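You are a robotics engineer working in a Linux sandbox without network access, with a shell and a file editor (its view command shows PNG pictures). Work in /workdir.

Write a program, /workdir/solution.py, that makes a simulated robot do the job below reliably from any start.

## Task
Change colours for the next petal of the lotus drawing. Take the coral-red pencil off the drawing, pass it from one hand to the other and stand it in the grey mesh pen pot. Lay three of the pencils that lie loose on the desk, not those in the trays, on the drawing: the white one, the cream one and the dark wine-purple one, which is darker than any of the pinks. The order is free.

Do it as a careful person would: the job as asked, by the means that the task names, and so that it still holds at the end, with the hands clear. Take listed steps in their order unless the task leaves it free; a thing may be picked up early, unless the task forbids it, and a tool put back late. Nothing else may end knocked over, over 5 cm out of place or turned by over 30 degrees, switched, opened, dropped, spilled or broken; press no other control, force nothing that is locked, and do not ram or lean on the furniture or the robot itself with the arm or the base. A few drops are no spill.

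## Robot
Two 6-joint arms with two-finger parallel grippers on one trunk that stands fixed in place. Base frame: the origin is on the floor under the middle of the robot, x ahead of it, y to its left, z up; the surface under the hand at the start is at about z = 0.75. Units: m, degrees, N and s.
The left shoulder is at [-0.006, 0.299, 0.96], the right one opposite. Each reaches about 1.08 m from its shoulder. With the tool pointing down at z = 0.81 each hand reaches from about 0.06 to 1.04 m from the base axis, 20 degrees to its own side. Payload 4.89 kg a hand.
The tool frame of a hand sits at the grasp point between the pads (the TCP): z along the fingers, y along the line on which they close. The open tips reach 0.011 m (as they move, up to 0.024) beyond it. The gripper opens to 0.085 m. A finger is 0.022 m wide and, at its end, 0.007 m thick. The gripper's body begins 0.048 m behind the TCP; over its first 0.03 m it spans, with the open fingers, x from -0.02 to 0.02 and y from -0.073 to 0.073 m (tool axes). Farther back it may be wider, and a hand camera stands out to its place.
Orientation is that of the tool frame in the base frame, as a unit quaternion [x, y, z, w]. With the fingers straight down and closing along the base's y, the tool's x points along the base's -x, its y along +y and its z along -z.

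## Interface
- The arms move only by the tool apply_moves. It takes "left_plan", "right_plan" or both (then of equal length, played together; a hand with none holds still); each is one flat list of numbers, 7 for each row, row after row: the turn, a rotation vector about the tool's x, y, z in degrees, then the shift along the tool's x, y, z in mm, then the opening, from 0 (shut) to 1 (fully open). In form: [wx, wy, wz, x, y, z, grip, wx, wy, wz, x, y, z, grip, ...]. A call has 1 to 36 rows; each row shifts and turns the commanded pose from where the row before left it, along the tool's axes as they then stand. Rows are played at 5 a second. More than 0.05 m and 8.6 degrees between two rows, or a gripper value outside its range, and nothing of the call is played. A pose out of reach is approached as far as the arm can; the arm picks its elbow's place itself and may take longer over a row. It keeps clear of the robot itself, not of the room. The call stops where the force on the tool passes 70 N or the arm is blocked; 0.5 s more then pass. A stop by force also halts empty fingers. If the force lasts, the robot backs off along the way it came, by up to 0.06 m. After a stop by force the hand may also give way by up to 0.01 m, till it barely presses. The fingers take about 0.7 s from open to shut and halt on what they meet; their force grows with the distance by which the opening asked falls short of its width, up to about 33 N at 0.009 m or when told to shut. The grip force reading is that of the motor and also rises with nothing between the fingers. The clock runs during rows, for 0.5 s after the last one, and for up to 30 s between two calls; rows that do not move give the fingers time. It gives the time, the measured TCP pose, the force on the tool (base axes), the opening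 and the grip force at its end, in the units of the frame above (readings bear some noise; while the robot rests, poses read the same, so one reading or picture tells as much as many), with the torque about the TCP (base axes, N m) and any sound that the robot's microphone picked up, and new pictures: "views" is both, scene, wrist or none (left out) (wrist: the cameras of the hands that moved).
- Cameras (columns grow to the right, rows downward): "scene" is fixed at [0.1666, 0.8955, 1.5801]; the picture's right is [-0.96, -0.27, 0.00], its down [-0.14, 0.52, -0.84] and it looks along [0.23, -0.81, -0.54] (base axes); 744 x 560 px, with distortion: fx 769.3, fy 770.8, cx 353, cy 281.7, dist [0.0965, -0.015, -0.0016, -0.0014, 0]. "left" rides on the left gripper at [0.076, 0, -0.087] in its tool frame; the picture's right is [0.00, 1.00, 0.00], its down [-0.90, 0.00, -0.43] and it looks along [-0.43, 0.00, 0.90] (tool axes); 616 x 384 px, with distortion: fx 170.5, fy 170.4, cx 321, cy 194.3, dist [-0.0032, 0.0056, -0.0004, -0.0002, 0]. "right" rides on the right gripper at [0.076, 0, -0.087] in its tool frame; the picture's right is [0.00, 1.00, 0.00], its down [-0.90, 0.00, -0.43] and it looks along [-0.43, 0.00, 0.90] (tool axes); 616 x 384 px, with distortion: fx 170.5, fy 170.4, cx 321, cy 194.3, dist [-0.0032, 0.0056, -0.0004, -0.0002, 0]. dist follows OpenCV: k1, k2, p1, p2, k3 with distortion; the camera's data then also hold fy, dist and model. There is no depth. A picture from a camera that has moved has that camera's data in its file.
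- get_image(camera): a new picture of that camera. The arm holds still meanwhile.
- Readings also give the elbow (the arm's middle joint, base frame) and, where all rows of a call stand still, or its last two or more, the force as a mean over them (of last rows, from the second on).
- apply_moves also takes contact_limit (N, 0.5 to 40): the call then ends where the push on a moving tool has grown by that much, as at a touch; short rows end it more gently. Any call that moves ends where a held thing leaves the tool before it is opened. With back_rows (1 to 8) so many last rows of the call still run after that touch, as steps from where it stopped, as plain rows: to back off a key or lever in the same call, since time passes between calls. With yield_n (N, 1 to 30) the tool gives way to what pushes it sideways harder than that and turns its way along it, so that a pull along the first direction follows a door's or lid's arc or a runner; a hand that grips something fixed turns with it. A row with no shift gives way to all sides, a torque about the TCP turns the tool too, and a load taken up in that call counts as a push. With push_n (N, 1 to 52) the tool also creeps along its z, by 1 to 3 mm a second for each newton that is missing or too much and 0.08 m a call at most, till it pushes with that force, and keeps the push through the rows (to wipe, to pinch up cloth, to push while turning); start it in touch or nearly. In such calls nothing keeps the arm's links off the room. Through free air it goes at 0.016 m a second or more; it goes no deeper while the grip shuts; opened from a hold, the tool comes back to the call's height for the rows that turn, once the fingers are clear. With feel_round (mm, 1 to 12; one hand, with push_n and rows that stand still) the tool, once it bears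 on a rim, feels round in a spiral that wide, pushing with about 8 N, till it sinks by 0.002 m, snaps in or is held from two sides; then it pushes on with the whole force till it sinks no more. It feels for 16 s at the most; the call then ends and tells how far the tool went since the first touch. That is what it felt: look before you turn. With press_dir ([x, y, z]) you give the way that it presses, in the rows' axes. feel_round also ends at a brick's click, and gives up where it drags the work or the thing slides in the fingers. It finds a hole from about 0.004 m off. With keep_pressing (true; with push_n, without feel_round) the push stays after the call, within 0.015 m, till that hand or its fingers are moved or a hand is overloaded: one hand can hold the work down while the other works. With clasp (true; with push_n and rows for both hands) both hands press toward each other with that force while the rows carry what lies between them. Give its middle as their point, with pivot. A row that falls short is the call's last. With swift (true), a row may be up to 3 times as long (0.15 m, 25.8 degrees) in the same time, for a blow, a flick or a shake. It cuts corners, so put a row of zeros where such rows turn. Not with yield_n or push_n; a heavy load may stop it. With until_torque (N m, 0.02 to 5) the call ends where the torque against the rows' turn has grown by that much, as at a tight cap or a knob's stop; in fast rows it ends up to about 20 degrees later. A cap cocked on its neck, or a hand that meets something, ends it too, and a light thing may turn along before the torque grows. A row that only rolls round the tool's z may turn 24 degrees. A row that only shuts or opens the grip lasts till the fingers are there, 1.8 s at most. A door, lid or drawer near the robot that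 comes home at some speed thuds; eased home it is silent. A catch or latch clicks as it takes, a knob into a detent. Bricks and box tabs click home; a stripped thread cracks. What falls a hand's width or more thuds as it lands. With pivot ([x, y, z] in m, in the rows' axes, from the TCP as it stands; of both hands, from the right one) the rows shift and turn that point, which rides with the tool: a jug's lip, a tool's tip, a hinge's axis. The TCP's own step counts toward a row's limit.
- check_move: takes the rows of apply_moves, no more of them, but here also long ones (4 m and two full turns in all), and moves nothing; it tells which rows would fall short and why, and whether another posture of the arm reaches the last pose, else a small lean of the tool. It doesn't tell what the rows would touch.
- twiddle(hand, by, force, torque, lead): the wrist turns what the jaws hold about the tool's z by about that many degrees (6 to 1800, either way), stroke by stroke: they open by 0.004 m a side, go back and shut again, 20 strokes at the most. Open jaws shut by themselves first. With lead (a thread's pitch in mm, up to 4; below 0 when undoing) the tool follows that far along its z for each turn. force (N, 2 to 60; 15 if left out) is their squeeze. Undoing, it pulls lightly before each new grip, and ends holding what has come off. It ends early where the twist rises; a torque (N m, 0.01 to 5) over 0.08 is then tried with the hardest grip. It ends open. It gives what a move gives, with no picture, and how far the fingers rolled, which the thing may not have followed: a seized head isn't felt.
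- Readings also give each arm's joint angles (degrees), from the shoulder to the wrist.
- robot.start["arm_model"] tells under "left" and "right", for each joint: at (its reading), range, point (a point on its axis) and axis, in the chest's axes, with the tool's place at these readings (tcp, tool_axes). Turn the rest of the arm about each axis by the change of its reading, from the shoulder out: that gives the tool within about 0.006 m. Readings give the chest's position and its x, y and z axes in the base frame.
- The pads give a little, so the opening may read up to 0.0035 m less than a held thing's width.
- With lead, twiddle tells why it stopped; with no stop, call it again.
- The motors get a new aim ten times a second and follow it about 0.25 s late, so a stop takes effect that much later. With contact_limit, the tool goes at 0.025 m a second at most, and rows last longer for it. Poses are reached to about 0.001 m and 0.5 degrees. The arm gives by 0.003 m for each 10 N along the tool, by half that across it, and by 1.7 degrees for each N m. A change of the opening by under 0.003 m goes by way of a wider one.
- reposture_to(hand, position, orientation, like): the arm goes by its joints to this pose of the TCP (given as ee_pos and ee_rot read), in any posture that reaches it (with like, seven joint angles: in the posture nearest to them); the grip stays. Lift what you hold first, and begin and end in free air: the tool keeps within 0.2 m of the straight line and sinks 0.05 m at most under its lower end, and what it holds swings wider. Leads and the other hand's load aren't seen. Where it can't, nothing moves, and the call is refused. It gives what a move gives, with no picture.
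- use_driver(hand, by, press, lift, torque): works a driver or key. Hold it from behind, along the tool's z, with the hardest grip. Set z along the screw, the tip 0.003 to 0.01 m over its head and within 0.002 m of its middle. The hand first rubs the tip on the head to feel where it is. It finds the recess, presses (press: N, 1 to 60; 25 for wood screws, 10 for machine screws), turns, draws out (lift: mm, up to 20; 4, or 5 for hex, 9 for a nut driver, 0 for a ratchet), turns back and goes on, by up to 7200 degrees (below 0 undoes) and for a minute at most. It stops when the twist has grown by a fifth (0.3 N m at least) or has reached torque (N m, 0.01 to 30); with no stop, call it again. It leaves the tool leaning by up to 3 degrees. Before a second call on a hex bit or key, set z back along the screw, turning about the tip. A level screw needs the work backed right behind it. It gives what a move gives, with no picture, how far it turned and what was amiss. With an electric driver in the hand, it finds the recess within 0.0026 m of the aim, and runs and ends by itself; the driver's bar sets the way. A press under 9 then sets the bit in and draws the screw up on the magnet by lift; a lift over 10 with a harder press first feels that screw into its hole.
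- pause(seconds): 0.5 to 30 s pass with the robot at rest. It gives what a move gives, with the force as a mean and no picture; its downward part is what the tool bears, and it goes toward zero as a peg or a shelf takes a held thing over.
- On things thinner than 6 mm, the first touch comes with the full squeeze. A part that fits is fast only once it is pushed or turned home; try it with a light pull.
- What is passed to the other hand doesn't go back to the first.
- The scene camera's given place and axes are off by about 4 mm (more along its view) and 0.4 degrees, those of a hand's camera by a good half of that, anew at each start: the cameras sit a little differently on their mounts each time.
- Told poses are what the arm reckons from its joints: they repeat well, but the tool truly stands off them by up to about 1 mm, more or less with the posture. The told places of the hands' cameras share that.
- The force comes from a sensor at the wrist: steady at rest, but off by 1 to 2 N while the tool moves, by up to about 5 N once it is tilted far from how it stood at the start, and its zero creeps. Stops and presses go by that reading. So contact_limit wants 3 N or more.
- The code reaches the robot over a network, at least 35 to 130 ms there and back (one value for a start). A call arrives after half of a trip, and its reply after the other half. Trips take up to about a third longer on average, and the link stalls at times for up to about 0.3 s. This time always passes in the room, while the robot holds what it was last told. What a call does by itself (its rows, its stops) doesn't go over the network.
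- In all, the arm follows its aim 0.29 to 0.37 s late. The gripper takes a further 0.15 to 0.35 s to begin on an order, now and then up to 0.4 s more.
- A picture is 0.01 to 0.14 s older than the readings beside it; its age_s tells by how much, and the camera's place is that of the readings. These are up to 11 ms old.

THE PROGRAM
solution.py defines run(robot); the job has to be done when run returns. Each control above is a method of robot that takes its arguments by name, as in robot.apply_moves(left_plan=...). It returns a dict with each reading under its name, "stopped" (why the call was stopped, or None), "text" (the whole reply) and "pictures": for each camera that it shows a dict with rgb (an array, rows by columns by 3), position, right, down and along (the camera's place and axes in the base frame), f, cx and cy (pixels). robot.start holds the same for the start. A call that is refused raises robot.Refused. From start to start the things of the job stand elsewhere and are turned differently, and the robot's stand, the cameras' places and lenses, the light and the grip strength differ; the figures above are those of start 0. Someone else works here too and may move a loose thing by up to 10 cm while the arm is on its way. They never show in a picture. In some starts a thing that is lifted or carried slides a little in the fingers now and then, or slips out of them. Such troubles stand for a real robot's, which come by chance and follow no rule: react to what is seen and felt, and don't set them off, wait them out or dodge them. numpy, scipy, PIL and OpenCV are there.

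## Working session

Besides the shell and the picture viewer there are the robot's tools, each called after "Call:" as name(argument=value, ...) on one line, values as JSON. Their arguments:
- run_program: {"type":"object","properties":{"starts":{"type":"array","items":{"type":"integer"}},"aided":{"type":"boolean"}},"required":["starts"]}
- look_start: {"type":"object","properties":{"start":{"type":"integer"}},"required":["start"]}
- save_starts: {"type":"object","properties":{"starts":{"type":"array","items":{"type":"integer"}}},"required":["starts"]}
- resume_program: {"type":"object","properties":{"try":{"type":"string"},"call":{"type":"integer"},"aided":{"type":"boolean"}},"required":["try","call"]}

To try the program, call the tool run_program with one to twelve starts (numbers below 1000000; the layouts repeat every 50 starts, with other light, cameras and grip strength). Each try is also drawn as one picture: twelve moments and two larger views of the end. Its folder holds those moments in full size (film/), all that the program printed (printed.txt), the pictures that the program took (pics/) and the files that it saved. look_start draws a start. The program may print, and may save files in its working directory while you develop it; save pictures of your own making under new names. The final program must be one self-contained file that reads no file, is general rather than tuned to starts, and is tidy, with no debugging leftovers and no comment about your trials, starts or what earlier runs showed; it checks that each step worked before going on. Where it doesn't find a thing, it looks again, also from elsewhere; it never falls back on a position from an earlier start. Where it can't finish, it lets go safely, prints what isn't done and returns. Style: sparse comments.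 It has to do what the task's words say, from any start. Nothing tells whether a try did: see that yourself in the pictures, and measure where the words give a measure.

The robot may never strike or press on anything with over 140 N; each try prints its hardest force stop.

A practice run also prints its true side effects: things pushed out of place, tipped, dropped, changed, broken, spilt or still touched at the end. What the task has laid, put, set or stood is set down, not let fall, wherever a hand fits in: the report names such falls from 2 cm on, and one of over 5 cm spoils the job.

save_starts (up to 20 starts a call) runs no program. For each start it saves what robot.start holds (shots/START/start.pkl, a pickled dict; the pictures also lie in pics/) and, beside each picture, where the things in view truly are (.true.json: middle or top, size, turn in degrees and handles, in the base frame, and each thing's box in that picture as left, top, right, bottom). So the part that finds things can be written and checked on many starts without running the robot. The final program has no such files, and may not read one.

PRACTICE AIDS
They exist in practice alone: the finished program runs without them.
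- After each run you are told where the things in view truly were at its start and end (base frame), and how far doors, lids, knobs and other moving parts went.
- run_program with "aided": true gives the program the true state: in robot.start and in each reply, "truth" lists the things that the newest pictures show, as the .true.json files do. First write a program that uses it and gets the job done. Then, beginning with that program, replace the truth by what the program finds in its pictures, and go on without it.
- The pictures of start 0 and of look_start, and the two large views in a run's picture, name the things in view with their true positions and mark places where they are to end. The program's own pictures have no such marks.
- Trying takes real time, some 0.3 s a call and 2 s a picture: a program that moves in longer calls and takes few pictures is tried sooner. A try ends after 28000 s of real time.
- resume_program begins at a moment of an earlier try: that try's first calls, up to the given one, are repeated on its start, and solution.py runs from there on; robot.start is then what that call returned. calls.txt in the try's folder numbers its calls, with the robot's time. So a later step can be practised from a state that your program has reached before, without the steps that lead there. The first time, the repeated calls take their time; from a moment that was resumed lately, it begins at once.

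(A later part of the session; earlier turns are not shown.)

View /workdir/tmp/m.png

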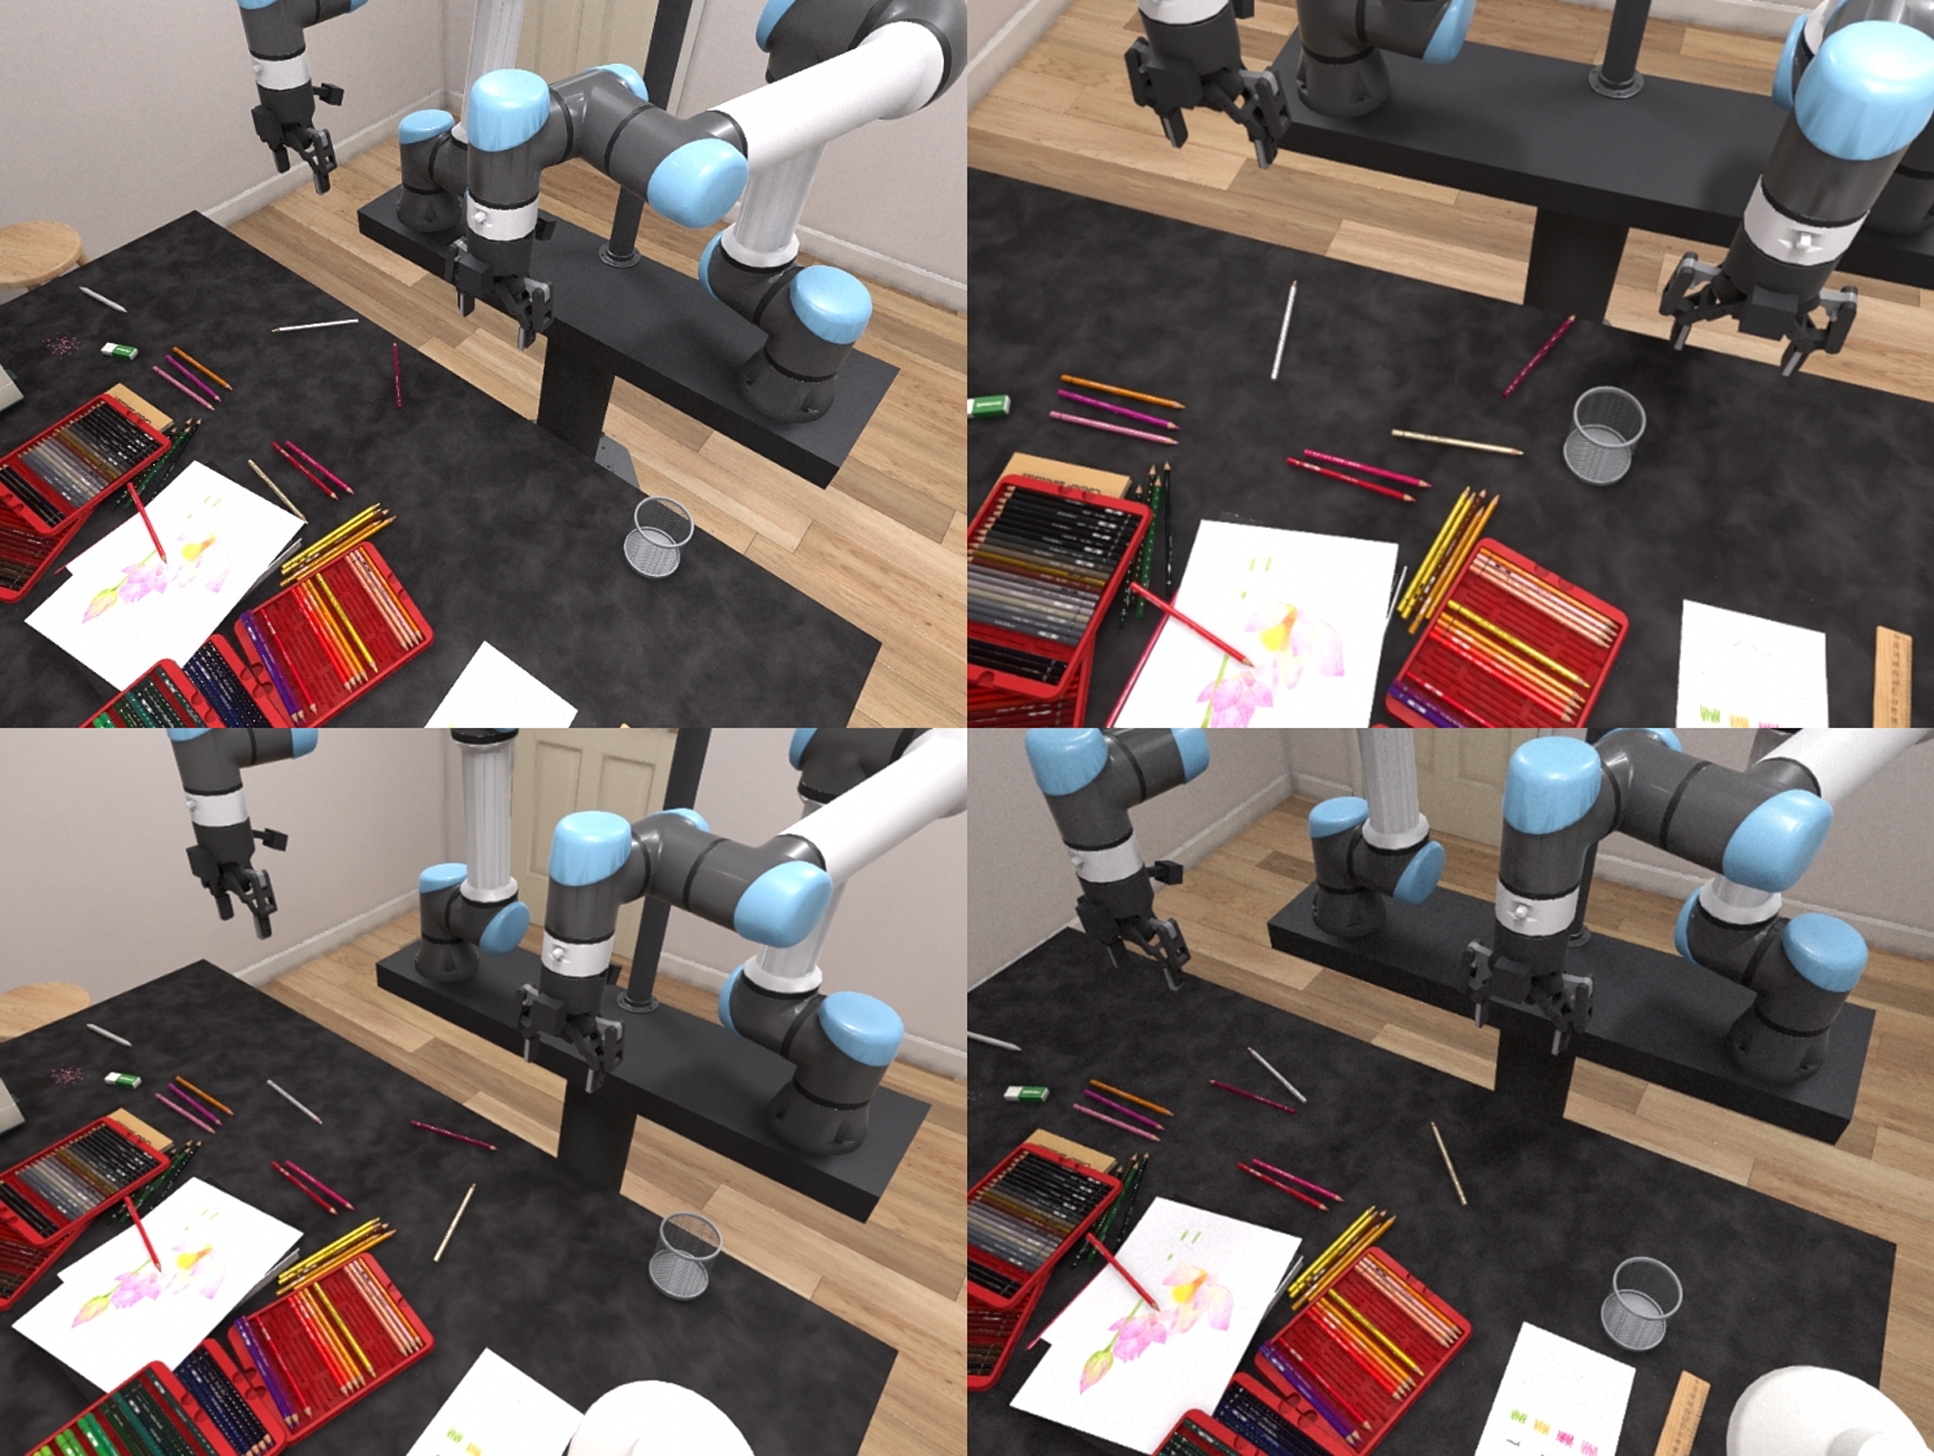

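View /workdir/tmp/m2.png

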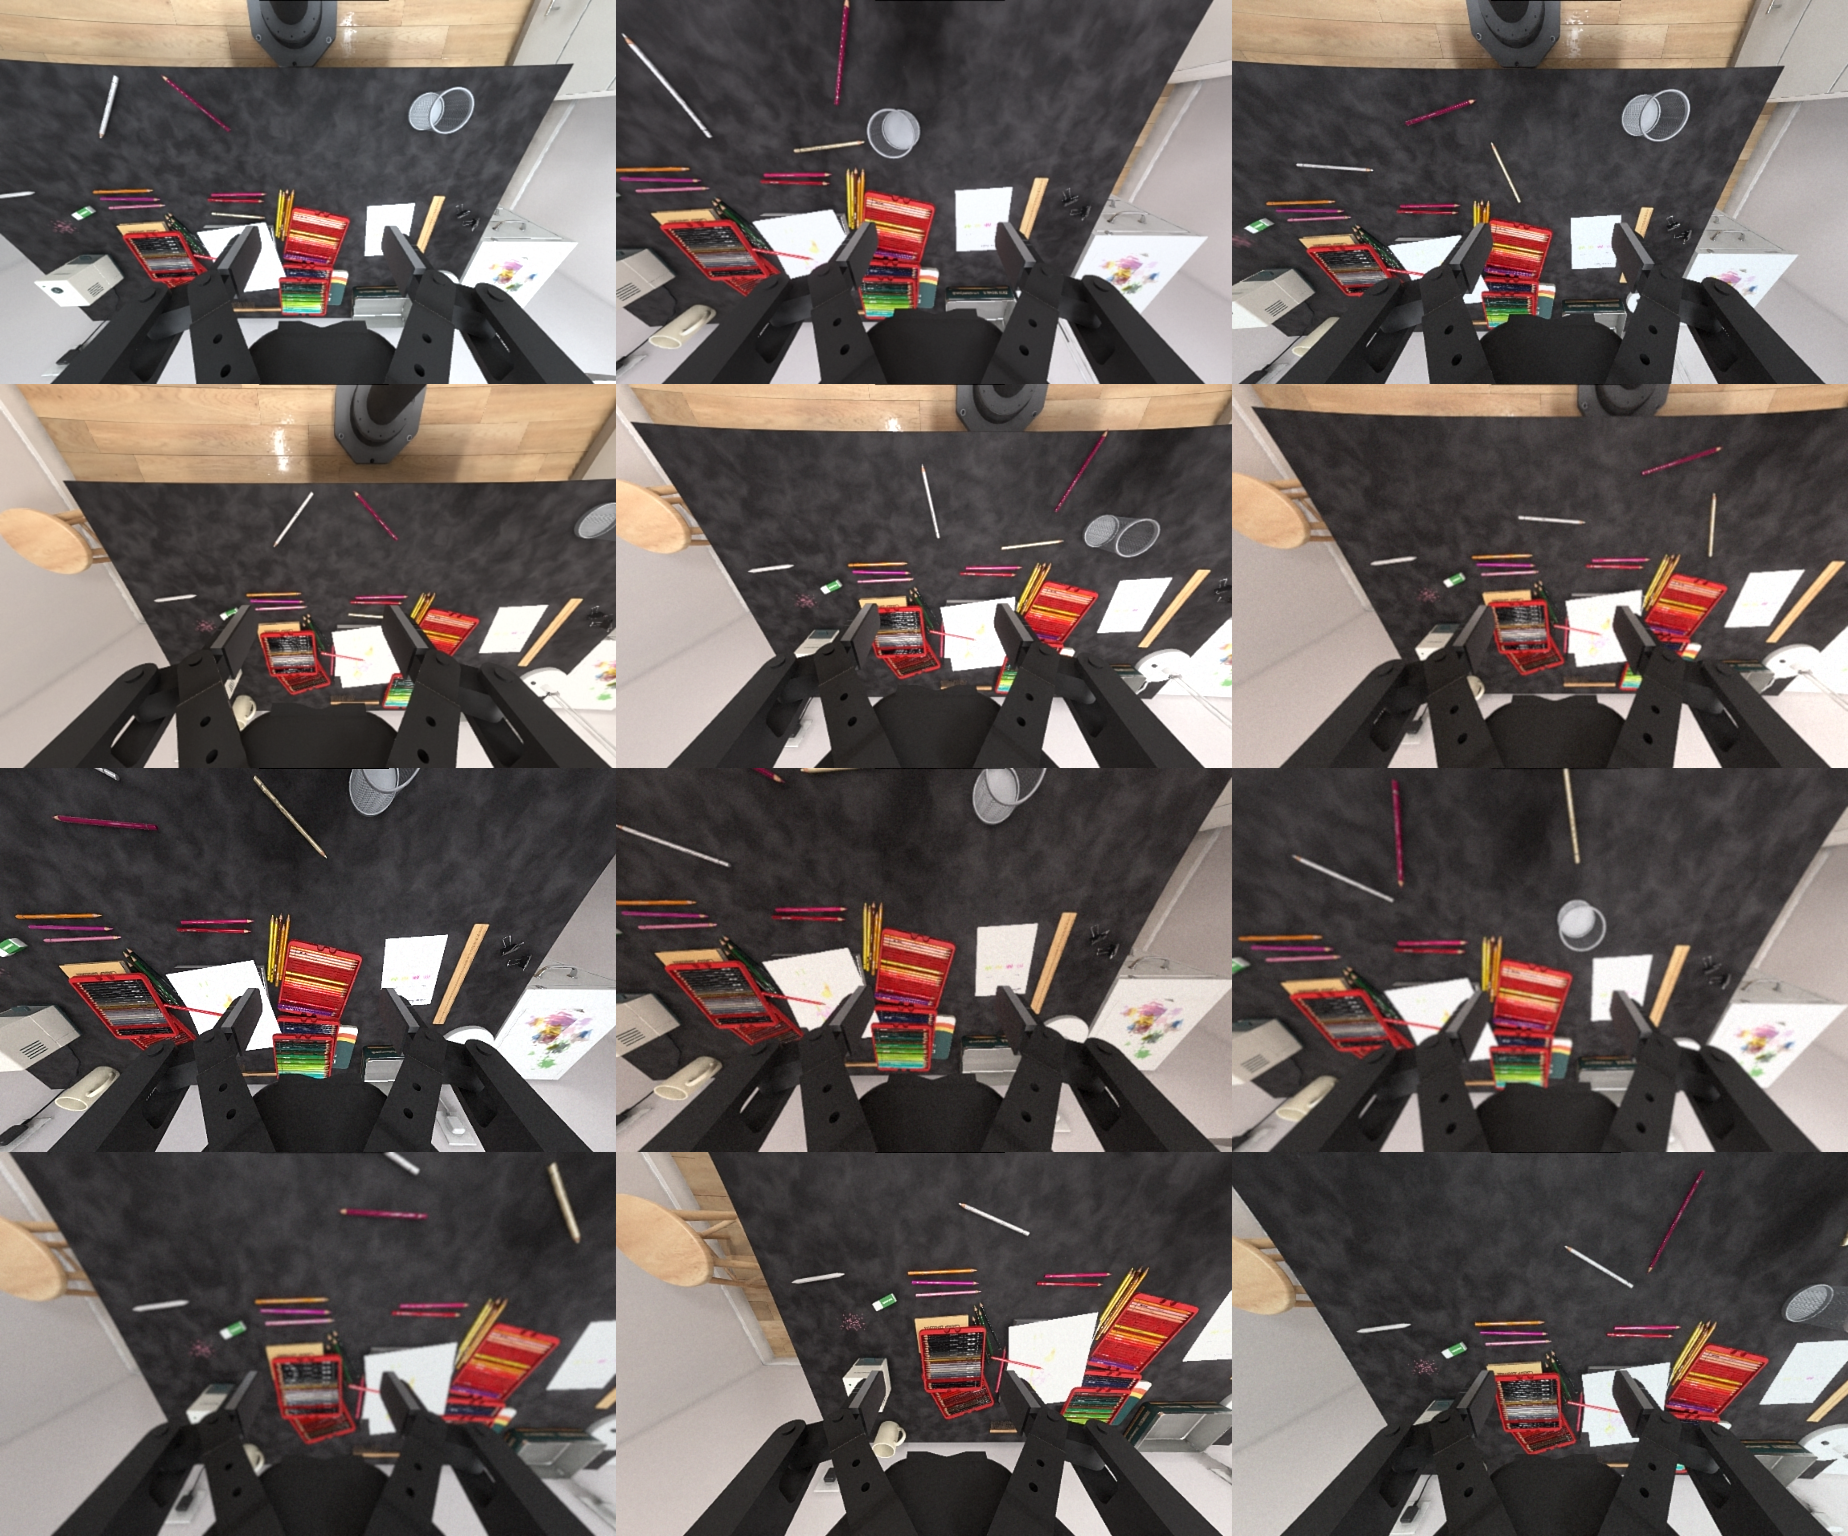

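Call:
save_starts(starts=[20,21,22,23,24,25,26,27,28,29,30,31,32,33,34])

```text
shots/20: start.pkl, pics/000_scene.true.json, pics/000_right.true.json, pics/000_left.true.json
shots/21: start.pkl, pics/000_scene.true.json, pics/000_right.true.json, pics/000_left.true.json
shots/22: start.pkl, pics/000_scene.true.json, pics/000_right.true.json, pics/000_left.true.json
shots/23: start.pkl, pics/000_scene.true.json, pics/000_right.true.json, pics/000_left.true.json
shots/24: start.pkl, pics/000_scene.true.json, pics/000_right.true.json, pics/000_left.true.json
shots/25: start.pkl, pics/000_scene.true.json, pics/000_right.true.json, pics/000_left.true.json
shots/26: start.pkl, pics/000_scene.true.json, pics/000_right.true.json, pics/000_left.true.json
shots/27: start.pkl, pics/000_scene.true.json, pics/000_right.true.json, pics/000_left.true.json
shots/28: start.pkl, pics/000_scene.true.json, pics/000_right.true.json, pics/000_left.true.json
shots/29: start.pkl, pics/000_scene.true.json, pics/000_right.true.json, pics/000_left.true.json
shots/30: start.pkl, pics/000_scene.true.json, pics/000_right.true.json, pics/000_left.true.json
shots/31: start.pkl, pics/000_scene.true.json, pics/000_right.true.json, pics/000_left.true.json
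shots/32: start.pkl, pics/000_scene.true.json, pics/000_right.true.json, pics/000_left.true.json
shots/33: start.pkl, pics/000_scene.true.json, pics/000_right.true.json, pics/000_left.true.json
shots/34: start.pkl, pics/000_scene.true.json, pics/000_right.true.json, pics/000_left.true.json
```

```bash
cd /workdir; cat > tmp/dist.py <<'E'
import json,pickle,glob,numpy as np,cv2
img=np.full((900,1400,3),255,np.uint8)
def px(x,y): return (int((0.7-y)*1000),int((1.1-x)*1000))
col={'neon coral pencil':(0,0,255),'white pencil':(150,150,150),'cream pencil':(0,200,230),'mulberry pencil':(90,0,120)}
allT={}
for s in sorted(int(p.split('/')[1]) for p in glob.glob('shots/*')):
    T={}
    for c in ['scene','left','right']:
        for t in json.load(open(f'shots/{s}/pics/000_{c}.true.json'))['things']: T[t['name']]=t
    o=np.array(T['lotus drawing']['centre'][:2])-[0.846,-0.122]
    if s>=20: print(s,o.round(2),' | '.join(f"{n.split()[0]} {T[n]['centre'][:2]} {T[n].get('yaw')}" for n in ['neon coral pencil','pen pot','white pencil','cream pencil','mulberry pencil'] if n in T))
    for n,t in T.items():
        c=np.array(t['centre'][:2])-o
        if n.endswith('pencil'):
            d=np.array([np.cos(np.radians(t['yaw'])),np.sin(np.radians(t['yaw']))])*t['size'][0]/2
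            cv2.line(img,px(*(c-d)),px(*(c+d)),col.get(n,(0,150,0)),2)
            if n not in col: allT[n]=(c.round(3).tolist(),t['centre'][2],t['yaw'])
        elif n=='pen pot': cv2.circle(img,px(*c),40,(255,0,0),1)
        elif n=='lotus drawing': cv2.polylines(img,[np.array([px(*(np.array(k[:2])-o)) for k in t['corners']])],True,(0,0,0),1)
        else: allT[n]=t
cv2.imwrite('tmp/m.png',img)
for k,v in allT.items(): print(k,v)
E
python3 tmp/dist.py
```

```text
20 [ 0.05 -0.05] neon [0.879, -0.265] -104.0 | pen [0.54, 0.303] -54.0 | white [0.412, -0.352] -55.0 | cream [0.513, -0.171] 98.0 | mulberry [0.382, -0.009] 54.0
21 [0.1  0.05] neon [0.929, -0.165] -104.0 | pen [0.42, 0.395] -123.0 | white [0.57, -0.381] -110.0 | cream [0.485, 0.079] -128.0 | mulberry [0.629, -0.145] -87.0
22 [0.1 0. ] neon [0.929, -0.215] -104.0 | pen [0.497, 0.31] 14.0 | white [0.415, -0.161] 108.0 | cream [0.485, 0.166] -24.0 | mulberry [0.547, -0.357] 73.0
23 [0.1 0. ] neon [0.929, -0.215] -104.0 | pen [0.625, 0.417] -177.0 | white [0.612, -0.37] -115.0 | cream [0.589, 0.214] 148.0 | mulberry [0.495, -0.037] 130.0
24 [0.05 0.05] neon [0.879, -0.165] -104.0 | pen [0.602, 0.193] -131.0 | white [0.569, -0.309] -109.0 | cream [0.708, -0.11] -89.0 | mulberry [0.42, -0.057] 155.0
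25 [ 0.05 -0.05] neon [0.879, -0.265] -104.0 | pen [0.609, 0.297] -42.0 | white [0.429, -0.326] -172.0 | cream [0.378, -0.138] 156.0 | mulberry [0.417, -0.225] -1.0
26 [0. 0.] neon [0.829, -0.215] -104.0 | pen [0.4, 0.326] -70.0 | white [0.454, -0.433] 19.0 | cream [0.376, -0.135] -31.0 | mulberry [0.461, 0.074] 98.0
27 [ 0.05 -0.05] neon [0.879, -0.265] -104.0 | pen [0.457, 0.382] 149.0 | white [0.455, -0.162] 120.0 | cream [0.506, 0.031] 167.0 | mulberry [0.42, -0.303] -27.0
28 [0.1 0. ] neon [0.929, -0.215] -104.0 | pen [0.66, 0.354] -59.0 | white [0.602, -0.321] 4.0 | cream [0.591, 0.147] 166.0 | mulberry [0.439, 0.03] 145.0
29 [ 0.1  -0.05] neon [0.929, -0.265] -104.0 | pen [0.596, 0.258] 133.0 | white [0.623, -0.42] -85.0 | cream [0.459, 0.05] 172.0 | mulberry [0.497, -0.219] -174.0
30 [0.1 0. ] neon [0.929, -0.215] -104.0 | pen [0.547, 0.43] 138.0 | white [0.442, -0.315] -67.0 | cream [0.561, 0.216] 27.0 | mulberry [0.582, -0.373] 109.0
31 [0.05 0.  ] neon [0.879, -0.215] -104.0 | pen [0.526, 0.182] -24.0 | white [0.481, -0.262] 39.0 | cream [0.371, -0.075] 113.0 | mulberry [0.505, 0.01] 155.0
32 [0.05 0.  ] neon [0.879, -0.215] -104.0 | pen [0.491, 0.295] 25.0 | white [0.382, -0.356] 32.0 | cream [0.441, 0.165] 6.0 | mulberry [0.376, -0.036] 70.0
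33 [0.1 0. ] neon [0.929, -0.215] -104.0 | pen [0.557, 0.348] 147.0 | white [0.498, -0.429] -158.0 | cream [0.449, -0.121] -137.0 | mulberry [0.59, -0.096] 46.0
34 [0. 0.] neon [0.829, -0.215] -104.0 | pen [0.523, 0.32] -169.0 | white [0.457, -0.303] 87.0 | cream [0.358, -0.018] -1.0 | mulberry [0.343, -0.199] 50.0
rose pink pencil ([0.628, -0.43], 0.754, -87.0)
magenta pencil ([0.602, -0.438], 0.754, -91.0)
tangerine pencil ([0.576, -0.446], 0.754, -88.0)
jet black pencil ([0.739, -0.416], 0.768, 93.0)
peat pencil ([0.747, -0.415], 0.768, 93.0)
iron grey pencil ([0.755, -0.415], 0.768, 93.0)
soot pencil ([0.763, -0.414], 0.768, 93.0)
swatch book cover {'name': 'swatch book cover', 'centre': [0.743, -0.444, 0.76], 'handles': [[0.691, -0.448, 0.76]], 'moves': 'turns', 'axis': [-0.07, 1.0, 0.0], 'pivot': [0.796, -0.44, 0.759], 'now': -0.0, 'shut_open': [0.0, 185.0], 'box': [283, 188, 337, 222]}
onyx pencil ([0.771, -0.413], 0.768, 93.0)
charcoal pencil ([0.779, -0.414], 0.768, 93.0)
pumpkin pencil ([0.667, 0.14], 0.757, -104.0)
blush pencil ([0.675, 0.139], 0.757, -104.0)
peach pencil ([0.683, 0.136], 0.757, -104.0)
salmon pencil ([0.691, 0.135], 0.757, -104.0)
amber pencil ([0.656, 0.04], 0.754, -12.0)
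burnt umber pencil ([0.652, 0.024], 0.754, -12.0)
yellow ochre pencil ([0.677, 0.027], 0.754, -12.0)
jasmine yellow pencil ([0.738, 0.122], 0.757, -104.0)
marigold pencil ([0.754, 0.12], 0.757, -104.0)
tray of warm colour pencils {'name': 'tray of warm colour pencils', 'centre': [0.858, 0.069, 0.755], 'size': [0.191, 0.223, 0.01], 'yaw': -104.0, 'tilt': 0, 'foot_top_z': [0.75, 0.76], 'box': [407, 197, 482, 259]}
apricot pencil ([0.761, 0.117], 0.757, -104.0)
carmine pencil ([0.607, -0.12], 0.754, -92.0)
fuchsia pencil ([0.586, -0.106], 0.754, -89.0)
spruce pencil ([0.726, -0.304], 0.754, 28.0)
olive green pencil ([0.742, -0.328], 0.754, 21.0)
leaf green pencil ([0.753, -0.313], 0.754, 21.0)
forest green pencil ([0.768, -0.329], 0.754, 23.0)
colour test sheet {'name': 'colour test sheet', 'centre': [0.83, 0.32, 0.75], 'corners': [[0.94, 0.253, 0.75], [0.93, 0.401, 0.75], [0.72, 0.386, 0.75], [0.73, 0.239, 0.75]], 'top_z': 0.75, 'own_corners': [[0.72, 0.386, 0.75], [0.73, 0.239, 0.75], [0.94, 0.253, 0.75], [0.93, 0.401, 0.75]], 'lies_open': 1.0, 'box': [481, 193, 556, 250]}
coral pencil ([0.769, 0.115], 0.757, -104.0)
lemon yellow pencil ([0.657, 0.005], 0.754, -11.0)
sunflower pencil ([0.663, 0.013], 0.754, -11.0)
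swatch book {'name': 'swatch book', 'centre': [0.793, -0.444, 0.754], 'size': [0.148, 0.105, 0.008], 'yaw': -86.0, 'tilt': 0, 'foot_top_z': [0.75, 0.758], 'box': [279, 206, 327, 210]}
```

View /workdir/tmp/m.png

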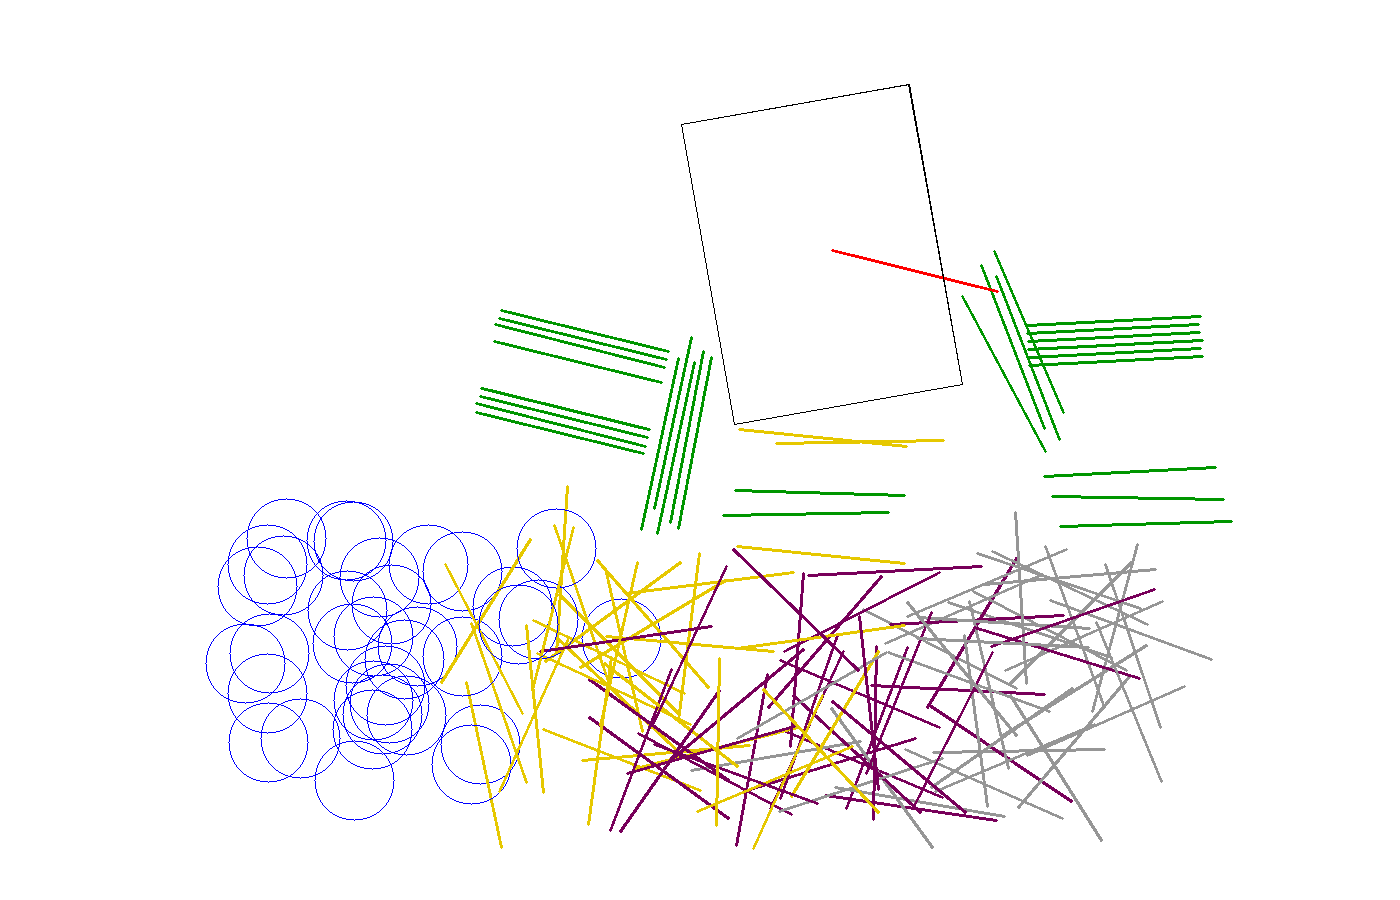

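```bash
cd /workdir; cat > solution.py <<'E'
import numpy as np
from scipy.spatial.transform import Rotation as Rot

def down(yaw):
    return Rot.from_euler('z', yaw, degrees=True).as_matrix() @ np.diag([-1., 1., -1.])

class B:
    def __init__(s, robot):
        s.r = robot; s.last = robot.start; s.grip = {'left':1., 'right':1.}
    def pose(s, h):
        return np.array(s.last[h+'_ee_pos']), Rot.from_quat(s.last[h+'_ee_rot']).as_matrix()
    def rows(s, h, p, R, step=0.04, ang=8., g=None):
        p0, R0 = s.pose(h)
        rv = Rot.from_matrix(R0.T @ R).as_rotvec()
        n = max(1, int(np.ceil(max(np.linalg.norm(p-p0)/step, np.degrees(np.linalg.norm(rv))/ang))))
        out = []
        g = s.grip[h] if g is None else g
        for i in range(n):
            Ri = R0 @ Rot.from_rotvec(rv*i/n).as_matrix()
            out.append([*np.degrees(rv/n), *(Ri.T @ (p-p0)/n*1000), g])
        return out
    def go(s, h, p, R, g=None, step=0.04, **kw):
        p = np.array(p, float)
        if g is not None: s.grip[h] = g
        rows = s.rows(h, p, R, step)
        for i in range(0, len(rows), 36):
            s.last = s.r.apply_moves(**{h+'_plan': [float(v) for r in rows[i:i+36] for v in r]}, **kw)
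        q, Q = s.pose(h)
        print(h, 'to', p.round(4), 'err', ((q-p)*1000).round(1), np.degrees(Rot.from_matrix(R.T@Q).as_rotvec()).round(2), s.last['stopped'], s.last[h+'_contact_force'], s.last[h+'_grip_width'], s.last[h+'_joint angles'], s.last['clock'])

def run(robot):
    b = B(robot)
    print(list(robot.start))
    print(robot.start.get('truth'))
    b.go('left', [0.45, 0.35, 1.05], down(0), views='wrist')
    b.go('right', [0.45, -0.25, 1.0], down(0), views='wrist')
    print(b.last['text'])
    b.go('right', [0.6, -0.15, 0.95], down(30), views='wrist')
    b.go('right', [0.6, -0.15, 0.95], down(30))
    b.go('right', [0.78, -0.17, 0.95], down(0), views='both')
    b.go('right', [0.829, -0.215, 0.85], down(-104), g=0.35, views='both')
    b.go('right', [0.829, -0.215, 0.85], down(76), g=0.35, views='both')
    b.go('right', [0.545, -0.121, 0.85], down(84), views='both')
    b.go('right', [0.40, -0.24, 0.85], down(0), views='both')
    for g in [0.0, 0.1, 0.2, 0.3, 0.45, 0.7]:
        b.go('right', [0.40, -0.24, 0.785], down(0), g=g)
        b.last = robot.pause(seconds=1)
        b.go('right', [0.40, -0.24, 0.755], down(0), step=0.002, contact_limit=3, views='wrist' if g in (0.1,0.3) else None)
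        print(b.last['text'])
        b.last = robot.pause(seconds=1)
        print(g, b.last['right_ee_pos'], b.last['right_contact_force'], b.last['right_grip_width'])
        b.go('right', [0.40, -0.24, 0.785], down(0), g=g)
    print(robot.check_move(right_plan=[0,0,0,-700,0,0,1]))
    r = robot.get_image(camera='scene')
    print(list(r), r['text'])
E
```

```text
(no output)
```

Call:
run_program(starts=[0], aided=true)

```text
start 0: the program crashed; ended at 26 s after 12 calls; force stops 0; side effects: none; picture: runs/003_start0/film.png
truly, at the start (base frame, m): neon coral pencil middle [0.829, -0.215, 0.776], turned -104.0 degrees; pen pot middle [0.462, 0.079, 0.799], turned 179.0 degrees; white pencil middle [0.477, -0.371, 0.754], turned -45.0 degrees; lotus drawing middle [0.846, -0.122, 0.772], its own corners [[0.676, -0.034, 0.772], [0.716, -0.262, 0.772], [1.016, -0.209, 0.772], [0.976, 0.018, 0.772]], 100% lying open; cream pencil middle [0.545, -0.121, 0.754], turned -96.0 degrees; mulberry pencil middle [0.336, -0.133, 0.754], turned -73.0 degrees; rose pink pencil middle [0.628, -0.43, 0.754], turned -87.0 degrees; magenta pencil middle [0.602, -0.438, 0.754], turned -91.0 degrees; tangerine pencil middle [0.576, -0.446, 0.754], turned -88.0 degrees; jet black pencil middle [0.739, -0.416, 0.768], turned 93.0 degrees; peat pencil middle [0.747, -0.415, 0.768], turned 93.0 degrees; iron grey pencil middle [0.755, -0.415, 0.768], turned 93.0 degrees; soot pencil middle [0.763, -0.414, 0.768], turned 93.0 degrees; swatch book cover middle [0.743, -0.444, 0.76], turned to -0.0 degrees (shut 0.0, open 185.0); onyx pencil middle [0.771, -0.413, 0.768], turned 93.0 degrees; charcoal pencil middle [0.779, -0.414, 0.768], turned 93.0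 degrees
truly, at the end (base frame, m): neon coral pencil middle [0.829, -0.215, 0.776], turned -104.0 degrees; pen pot middle [0.462, 0.079, 0.799], turned 179.0 degrees; white pencil middle [0.477, -0.371, 0.754], turned -45.0 degrees; lotus drawing middle [0.846, -0.122, 0.772], its own corners [[0.676, -0.034, 0.772], [0.716, -0.262, 0.772], [1.016, -0.209, 0.772], [0.976, 0.018, 0.772]], 100% lying open; cream pencil middle [0.545, -0.121, 0.754], turned -96.0 degrees; mulberry pencil middle [0.336, -0.133, 0.754], turned -73.0 degrees; fuchsia pencil middle [0.586, -0.106, 0.754], turned -89.0 degrees; carmine pencil middle [0.607, -0.12, 0.754], turned -92.0 degrees; tangerine pencil middle [0.576, -0.446, 0.754], turned -88.0 degrees; magenta pencil middle [0.602, -0.438, 0.754], turned -91.0 degrees; rose pink pencil middle [0.628, -0.43, 0.754], turned -87.0 degrees; spruce pencil middle [0.726, -0.304, 0.754], turned 28.0 degrees; olive green pencil middle [0.742, -0.328, 0.754], turned 21.0 degrees; lemon yellow pencil middle [0.657, 0.005, 0.754], turned -11.0 degrees; leaf green pencil middle [0.753, -0.313, 0.754], turned 21.0 degrees; burnt umber pencil middle [0.652, 0.024, 0.754], turned -12.0 degrees
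truly, parts that move: swatch book cover turns from 0 (shut) to 185 (open) degrees: -0 at the start, -0 to -0 on the way, -0 at the end; sketchbook cover turns from 0 (shut) to 185 (open) degrees: -0 at the start, -0 to -0 on the way, -0 at the end
01]
right_grip_width: 0.0852
right_gripper_force: 0.1
right_joint angles: [5.3, -8.6, 0.0, 119.3, 110.9, 90.1, 5.3]
right_elbow: [-0.0039, -0.4191, 1.3799]
right joints allow a turn about the tool's z of: [170.0, -180.0]
chest position: [-0.0001, -0.0, 0.9601]
chest axes: [[1.0, -0.0001, 0.0], [0.0001, 1.0, 0.0], [0.0, 0.0, 1.0]]
right to [ 0.6  -0.15  0.95] err [-0.7  0.   0.2] [-0.23  0.41  0.09] None [-0.4, -0.1, 0.7] 0.0852 [13.7, 18.8, 0.0, 96.8, 115.1, 89.8, -16.3] 6.3
right to [ 0.6  -0.15  0.95] err [ 0.5 -0.7  0.3] [-0.27 -0.31  0.09] None [-0.4, -0.1, 0.2] 0.0852 [13.5, 18.5, 0.0, 97.3, 116.1, 89.7, -16.4] 7.3
right to [ 0.78 -0.17  0.95] err [-0.1  0.2 -0.7] [0.11 0.34 0.  ] None [-0.3, -0.3, 0.2] 0.0852 [9.0, 39.7, 0.0, 64.4, 103.8, 90.0, 9.1] 9.0
right to [ 0.829 -0.215  0.85 ] err [1.  0.  0.6] [-0.16  0.02 -0.03] None [-0.4, -0.2, 0.4] 0.03 [5.2, 49.1, 0.0, 62.7, 111.9, 90.0, 109.1] 12.5
right to [ 0.829 -0.215  0.85 ] err [0.5 0.  1. ] [ 0.07 -0.09  0.13] None [-0.2, 0.2, 0.2] 0.03 [5.2, 49.0, 0.0, 62.9, 112.1, 90.0, -70.7] 17.8
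right to [ 0.545 -0.121  0.85 ] err [ 0.3 -0.1 -1.1] [ 0.32 -0.02 -0.16] None [-0.1, -0.3, 0.1] 0.03 [18.1, 22.4, 0.0, 109.7, 132.4, 90.1, -66.1] 20.1
right to [ 0.4  -0.24  0.85] err [-0.7  0.   0.1] [0.11 0.23 0.23] None [0.1, -0.4, 0.4] 0.03 [7.6, 0.1, 0.0, 138.2, 138.1, 90.1, 7.8] 23.2
right to [ 0.4   -0.24   0.785] err [ 0.2 -0.1  1. ] [ 0.    0.11 -0.46] None [-0.6, 0.1, 0.3] 0.0 [7.5, 11.2, 0.0, 141.7, 152.8, 90.0, 7.1] 24.3
Traceback (most recent call last):
  File "solution.py", line 48, in run
    b.go('right', [0.40, -0.24, 0.755], down(0), step=0.002, contact_limit=3, views='wrist' if g in (0.1,0.3) else None)
    ~~~~^^^^^^^^^^^^^^^^^^^^^^^^^^^^^^^^^^^^^^^^^^^^^^^^^^^^^^^^^^^^^^^^^^^^^^^^^^^^^^^^^^^^^^^^^^^^^^^^^^^^^^^^^^^^^^^^
  File "solution.py", line 27, in go
    s.last = s.r.apply_moves(**{h+'_plan': [float(v) for r in rows[i:i+36] for v in r]}, **kw)
             ~~~~~~~~~~~~~~~^^^^^^^^^^^^^^^^^^^^^^^^^^^^^^^^^^^^^^^^^^^^^^^^^^^^^^^^^^^^^^^^^^
Refused: views must be both, scene, wrist or none
```

```bash
cd /workdir; sed -i "s/else None)/else 'none')/" solution.py; ls -R runs/003_start0 | head -60; cat runs/003_start0/calls.txt | cut -c1-200; cut -c1-400 runs/003_start0/printed.txt | head -40
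```

```text
runs/003_start0:
calls.txt
film
film.png
pics
printed.txt
solution.py

runs/003_start0/film:
00_0s.png
01_6s.png
02_6s.png
03_9s.png
04_12s.png
05_12s.png
06_18s.png
07_18s.png
08_20s.png
09_23s.png
10_23s.png
11_26s.png

runs/003_start0/pics:
000_left.json
000_left.png
000_right.json
000_right.png
000_scene.json
000_scene.png
001_left.json
001_left.png
002_right.json
002_right.png
003_right.json
003_right.png
006_right.json
006_right.png
006_scene.json
006_scene.png
007_right.json
007_right.png
007_scene.json
007_scene.png
008_right.json
008_right.png
008_scene.json
008_scene.png
009_right.json
009_right.png
009_scene.json
009_scene.png
010_right.json
010_right.png
010_scene.json
010_scene.png
1 2.5 s apply_moves
2 4.6 s apply_moves
3 6.3 s apply_moves
4 7.3 s apply_moves
5 9.0 s apply_moves
6 12.5 s apply_moves
7 17.8 s apply_moves
8 20.1 s apply_moves
9 23.2 s apply_moves
10 24.3 s apply_moves
11 25.9 s pause
['stopped', 'text', 'clock', 'left_ee_pos', 'left_ee_rot', 'left_contact_force', 'left_moment', 'left_grip_width', 'left_gripper_force', 'left_joint angles', 'left_elbow', 'right_ee_pos', 'right_ee_rot', 'right_contact_force', 'right_moment', 'right_grip_width', 'right_gripper_force', 'right_joint angles', 'right_elbow', 'chest position', 'chest axes', 'truth', 'pictures', 'arm_model']
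[{'name': 'neon coral pencil', 'centre': [0.829, -0.215, 0.776], 'size': [0.171, 0.008, 0.008], 'yaw': -104.0, 'tilt': 0, 'foot_top_z': [0.772, 0.78]}, {'name': 'pen pot', 'centre': [0.462, 0.079, 0.799], 'size': [0.08, 0.08, 0.098], 'yaw': 179.0, 'tilt': 0, 'foot_top_z': [0.75, 0.848]}, {'name': 'white pencil', 'centre': [0.477, -0.371, 0.754], 'size': [0.172, 0.008, 0.008], 'yaw': -45.0, 'tilt':
left to [0.45 0.35 1.05] err [ 0.4  0.5 -0.4] [0.23 0.   0.11] None [-0.8, -0.3, -0.4] 0.0852 [-9.8, -15.2, 0.0, 116.7, 101.6, 89.8, -9.9] 2.5
right to [ 0.45 -0.25  1.  ] err [-0.2  0.3 -0.3] [ 0.11 -0.23  0.  ] None [0.0, -0.6, 0.0] 0.0852 [5.3, -8.6, 0.0, 119.3, 110.9, 90.1, 5.3] 4.6
clock: 4.6
left_ee_pos: [0.4507, 0.3502, 1.0497]
left_ee_rot: [0.0, 1.0, 0.0, 0.0]
left_contact_force: [-0.2, 0.2, 0.1]
left_moment: [-0.03, -0.02, 0.0]
left_grip_width: 0.0852
left_gripper_force: 0.1
left_joint angles: [-9.6, -15.1, 0.0, 116.6, 101.6, 90.0, -9.6]
left_elbow: [-0.0479, 0.3951, 1.37]
right_ee_pos: [0.4498, -0.2497, 0.9997]
right_ee_rot: [0.0, 1.0, -0.001, 0.002]
right_contact_force: [0.0, -0.6, 0.0]
right_moment: [0.09, 0.01, -0.01]
right_grip_width: 0.0852
right_gripper_force: 0.1
right_joint angles: [5.3, -8.6, 0.0, 119.3, 110.9, 90.1, 5.3]
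right_elbow: [-0.0039, -0.4191, 1.3799]
right joints allow a turn about the tool's z of: [170.0, -180.0]
chest position: [-0.0001, -0.0, 0.9601]
chest axes: [[1.0, -0.0001, 0.0], [0.0001, 1.0, 0.0], [0.0, 0.0, 1.0]]
right to [ 0.6  -0.15  0.95] err [-0.7  0.   0.2] [-0.23  0.41  0.09] None [-0.4, -0.1, 0.7] 0.0852 [13.7, 18.8, 0.0, 96.8, 115.1, 89.8, -16.3] 6.3
right to [ 0.6  -0.15  0.95] err [ 0.5 -0.7  0.3] [-0.27 -0.31  0.09] None [-0.4, -0.1, 0.2] 0.0852 [13.5, 18.5, 0.0, 97.3, 116.1, 89.7, -16.4] 7.3
right to [ 0.78 -0.17  0.95] err [-0.1  0.2 -0.7] [0.11 0.34 0.  ] None [-0.3, -0.3, 0.2] 0.0852 [9.0, 39.7, 0.0, 64.4, 103.8, 90.0, 9.1] 9.0
right to [ 0.829 -0.215  0.85 ] err [1.  0.  0.6] [-0.16  0.02 -0.03] None [-0.4, -0.2, 0.4] 0.03 [5.2, 49.1, 0.0, 62.7, 111.9, 90.0, 109.1] 12.5
right to [ 0.829 -0.215  0.85 ] err [0.5 0.  1. ] [ 0.07 -0.09  0.13] None [-0.2, 0.2, 0.2] 0.03 [5.2, 49.0, 0.0, 62.9, 112.1, 90.0, -70.7] 17.8
right to [ 0.545 -0.121  0.85 ] err [ 0.3 -0.1 -1.1] [ 0.32 -0.02 -0.16] None [-0.1, -0.3, 0.1] 0.03 [18.1, 22.4, 0.0, 109.7, 132.4, 90.1, -66.1] 20.1
right to [ 0.4  -0.24  0.85] err [-0.7  0.   0.1] [0.11 0.23 0.23] None [0.1, -0.4, 0.4] 0.03 [7.6, 0.1, 0.0, 138.2, 138.1, 90.1, 7.8] 23.2
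right to [ 0.4   -0.24   0.785] err [ 0.2 -0.1  1. ] [ 0.    0.11 -0.46] None [-0.6, 0.1, 0.3] 0.0 [7.5, 11.2, 0.0, 141.7, 152.8, 90.0, 7.1] 24.3
Traceback (most recent call last):
  File "solution.py", line 48, in run
    b.go('right', [0.40, -0.24, 0.755], down(0), step=0.002, contact_limit=3, views='wrist' if g in (0.1,0.3) else None)
    ~~~~^^^^^^^^^^^^^^^^^^^^^^^^^^^^^^^^^^^^^^^^^^^^^^^^^^^^^^^^^^^^^^^^^^^^^^^^^^^^^^^^^^^^^^^^^^^^^^^^^^^^^^^^^^^^^^^^
```

Call:
run_program(starts=[0])

```text
start 0: the program ran to its end; ended at 71 s after 41 calls; force stops 0; side effects: none; picture: runs/004_start0/film.png
truly, at the start (base frame, m): neon coral pencil middle [0.829, -0.215, 0.776], turned -104.0 degrees; pen pot middle [0.462, 0.079, 0.799], turned 179.0 degrees; white pencil middle [0.477, -0.371, 0.754], turned -45.0 degrees; lotus drawing middle [0.846, -0.122, 0.772], its own corners [[0.676, -0.034, 0.772], [0.716, -0.262, 0.772], [1.016, -0.209, 0.772], [0.976, 0.018, 0.772]], 100% lying open; cream pencil middle [0.545, -0.121, 0.754], turned -96.0 degrees; mulberry pencil middle [0.336, -0.133, 0.754], turned -73.0 degrees; rose pink pencil middle [0.628, -0.43, 0.754], turned -87.0 degrees; magenta pencil middle [0.602, -0.438, 0.754], turned -91.0 degrees; tangerine pencil middle [0.576, -0.446, 0.754], turned -88.0 degrees; jet black pencil middle [0.739, -0.416, 0.768], turned 93.0 degrees; peat pencil middle [0.747, -0.415, 0.768], turned 93.0 degrees; iron grey pencil middle [0.755, -0.415, 0.768], turned 93.0 degrees; soot pencil middle [0.763, -0.414, 0.768], turned 93.0 degrees; swatch book cover middle [0.743, -0.444, 0.76], turned to -0.0 degrees (shut 0.0, open 185.0); onyx pencil middle [0.771, -0.413, 0.768], turned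 93.0 degrees; charcoal pencil middle [0.779, -0.414, 0.768], turned 93.0 degrees
truly, at the end (base frame, m): neon coral pencil middle [0.829, -0.215, 0.776], turned -104.0 degrees; pen pot middle [0.462, 0.079, 0.799], turned 179.0 degrees; white pencil middle [0.477, -0.371, 0.754], turned -45.0 degrees; lotus drawing middle [0.846, -0.122, 0.772], its own corners [[0.676, -0.034, 0.772], [0.716, -0.262, 0.772], [1.016, -0.209, 0.772], [0.976, 0.018, 0.772]], 100% lying open; cream pencil middle [0.545, -0.121, 0.754], turned -96.0 degrees; mulberry pencil middle [0.336, -0.133, 0.754], turned -73.0 degrees; fuchsia pencil middle [0.586, -0.106, 0.754], turned -89.0 degrees; carmine pencil middle [0.607, -0.12, 0.754], turned -92.0 degrees; tangerine pencil middle [0.576, -0.446, 0.754], turned -88.0 degrees; magenta pencil middle [0.602, -0.438, 0.754], turned -91.0 degrees; rose pink pencil middle [0.628, -0.43, 0.754], turned -87.0 degrees; spruce pencil middle [0.726, -0.304, 0.754], turned 28.0 degrees; olive green pencil middle [0.742, -0.328, 0.754], turned 21.0 degrees; lemon yellow pencil middle [0.657, 0.005, 0.754], turned -11.0 degrees; leaf green pencil middle [0.753, -0.313, 0.754], turned 21.0 degrees; burnt umber pencil middle [0.652, 0.024, 0.754], turned -12.0 degrees
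truly, parts that move: swatch book cover turns from 0 (shut) to 185 (open) degrees: -0 at the start, -0 to -0 on the way, -0 at the end; sketchbook cover turns from 0 (shut) to 185 (open) degrees: -0 at the start, -0 to -0 on the way, -0 at the end
chest position: [-0.0001, -0.0, 0.9601]
chest axes: [[1.0, 0.0, 0.0], [0.0, 1.0, 0.0], [0.0, 0.0, 1.0]]
stopped in row 8 (right hand): the force on the tool changed by as much as was asked; the commanded pose now lies on the row's line, as far along as the tool got
0.45 [0.4006, -0.2402, 0.7731] [0.1, -0.2, 1.0] 0.038
right to [ 0.4   -0.24   0.785] err [-0.7 -0.6 -0.1] [0.11 0.11 0.34] None [-0.3, 0.1, -0.4] 0.038 [7.6, 11.3, 0.0, 141.8, 153.0, 90.1, 7.9] 62.1
right to [ 0.4   -0.24   0.785] err [0.  0.8 0.2] [ 0.   -0.34 -0.11] None [-0.5, -0.4, 0.6] 0.0601 [7.7, 11.3, 0.0, 142.0, 153.7, 90.1, 7.5] 63.6
right to [ 0.4   -0.24   0.755] err [ 0.2  0.7 14.1] [ 0.11  0.11 -0.11] stopped in row 11 (right hand): the force on the tool changed by as much as was asked; the commanded pose now lies on the row's line, as far along as the tool got [0.0, -0.3, 0.8] 0.0601 [7.7, 14.5, 0.0, 142.2, 156.6, 90.1, 7.5] 67.9
clock: 67.9
left_ee_pos: [0.4507, 0.3498, 1.0499]
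left_ee_rot: [0.0, 1.0, 0.0, 0.0]
left_contact_force: [0.3, 0.0, -0.3]
left_moment: [-0.01, 0.06, 0.0]
left_grip_width: 0.0852
left_gripper_force: 0.0
left_joint angles: [-9.6, -15.1, 0.0, 116.6, 101.6, 90.0, -9.6]
left_elbow: [-0.0479, 0.3951, 1.37]
right_ee_pos: [0.4002, -0.2393, 0.7691]
right_ee_rot: [-0.001, 1.0, -0.001, -0.001]
right_contact_force: [0.0, -0.3, 0.8]
right_moment: [0.06, -0.03, 0.01]
right_grip_width: 0.0601
right_gripper_force: 0.3
right_joint angles: [7.7, 14.5, 0.0, 142.2, 156.6, 90.1, 7.5]
right_elbow: [0.1651, -0.3991, 1.371]
right joints allow a turn about the tool's z of: [160.0, -180.0]
chest position: [-0.0001, -0.0, 0.9601]
chest axes: [[1.0, 0.0, 0.0], [0.0, 1.0, 0.0], [0.0, 0.0, 1.0]]
stopped in row 11 (right hand): the force on the tool changed by as much as was asked; the commanded pose now lies on the row's line, as far along as the tool got
0.7 [0.4002, -0.2392, 0.7691] [-0.4, -0.6, 0.9] 0.0601
right to [ 0.4   -0.24   0.785] err [ 0.3 -0.1 -0.3] [ 0.11  0.   -0.11] None [0.3, -0.5, 0.3] 0.0601 [7.6, 11.4, 0.0, 141.7, 153.1, 90.1, 7.4] 70.4
{'stopped': None, 'text': 'right hand would fall short: row 1 (row 1: joint 3 at its end (1 is at the shoulder); short by 0.132 m and 0.0 degrees; no clear posture reaches the last pose from here)', 'right hand would fall short': 'row 1 (row 1: joint 3 at its end (1 is at the shoulder); short by 0.132 m and 0.0 degrees; no clear posture reaches the last pose from here)', 'pictures': {}}
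['stopped', 'text', 'taken', 'pictures'] taken
```

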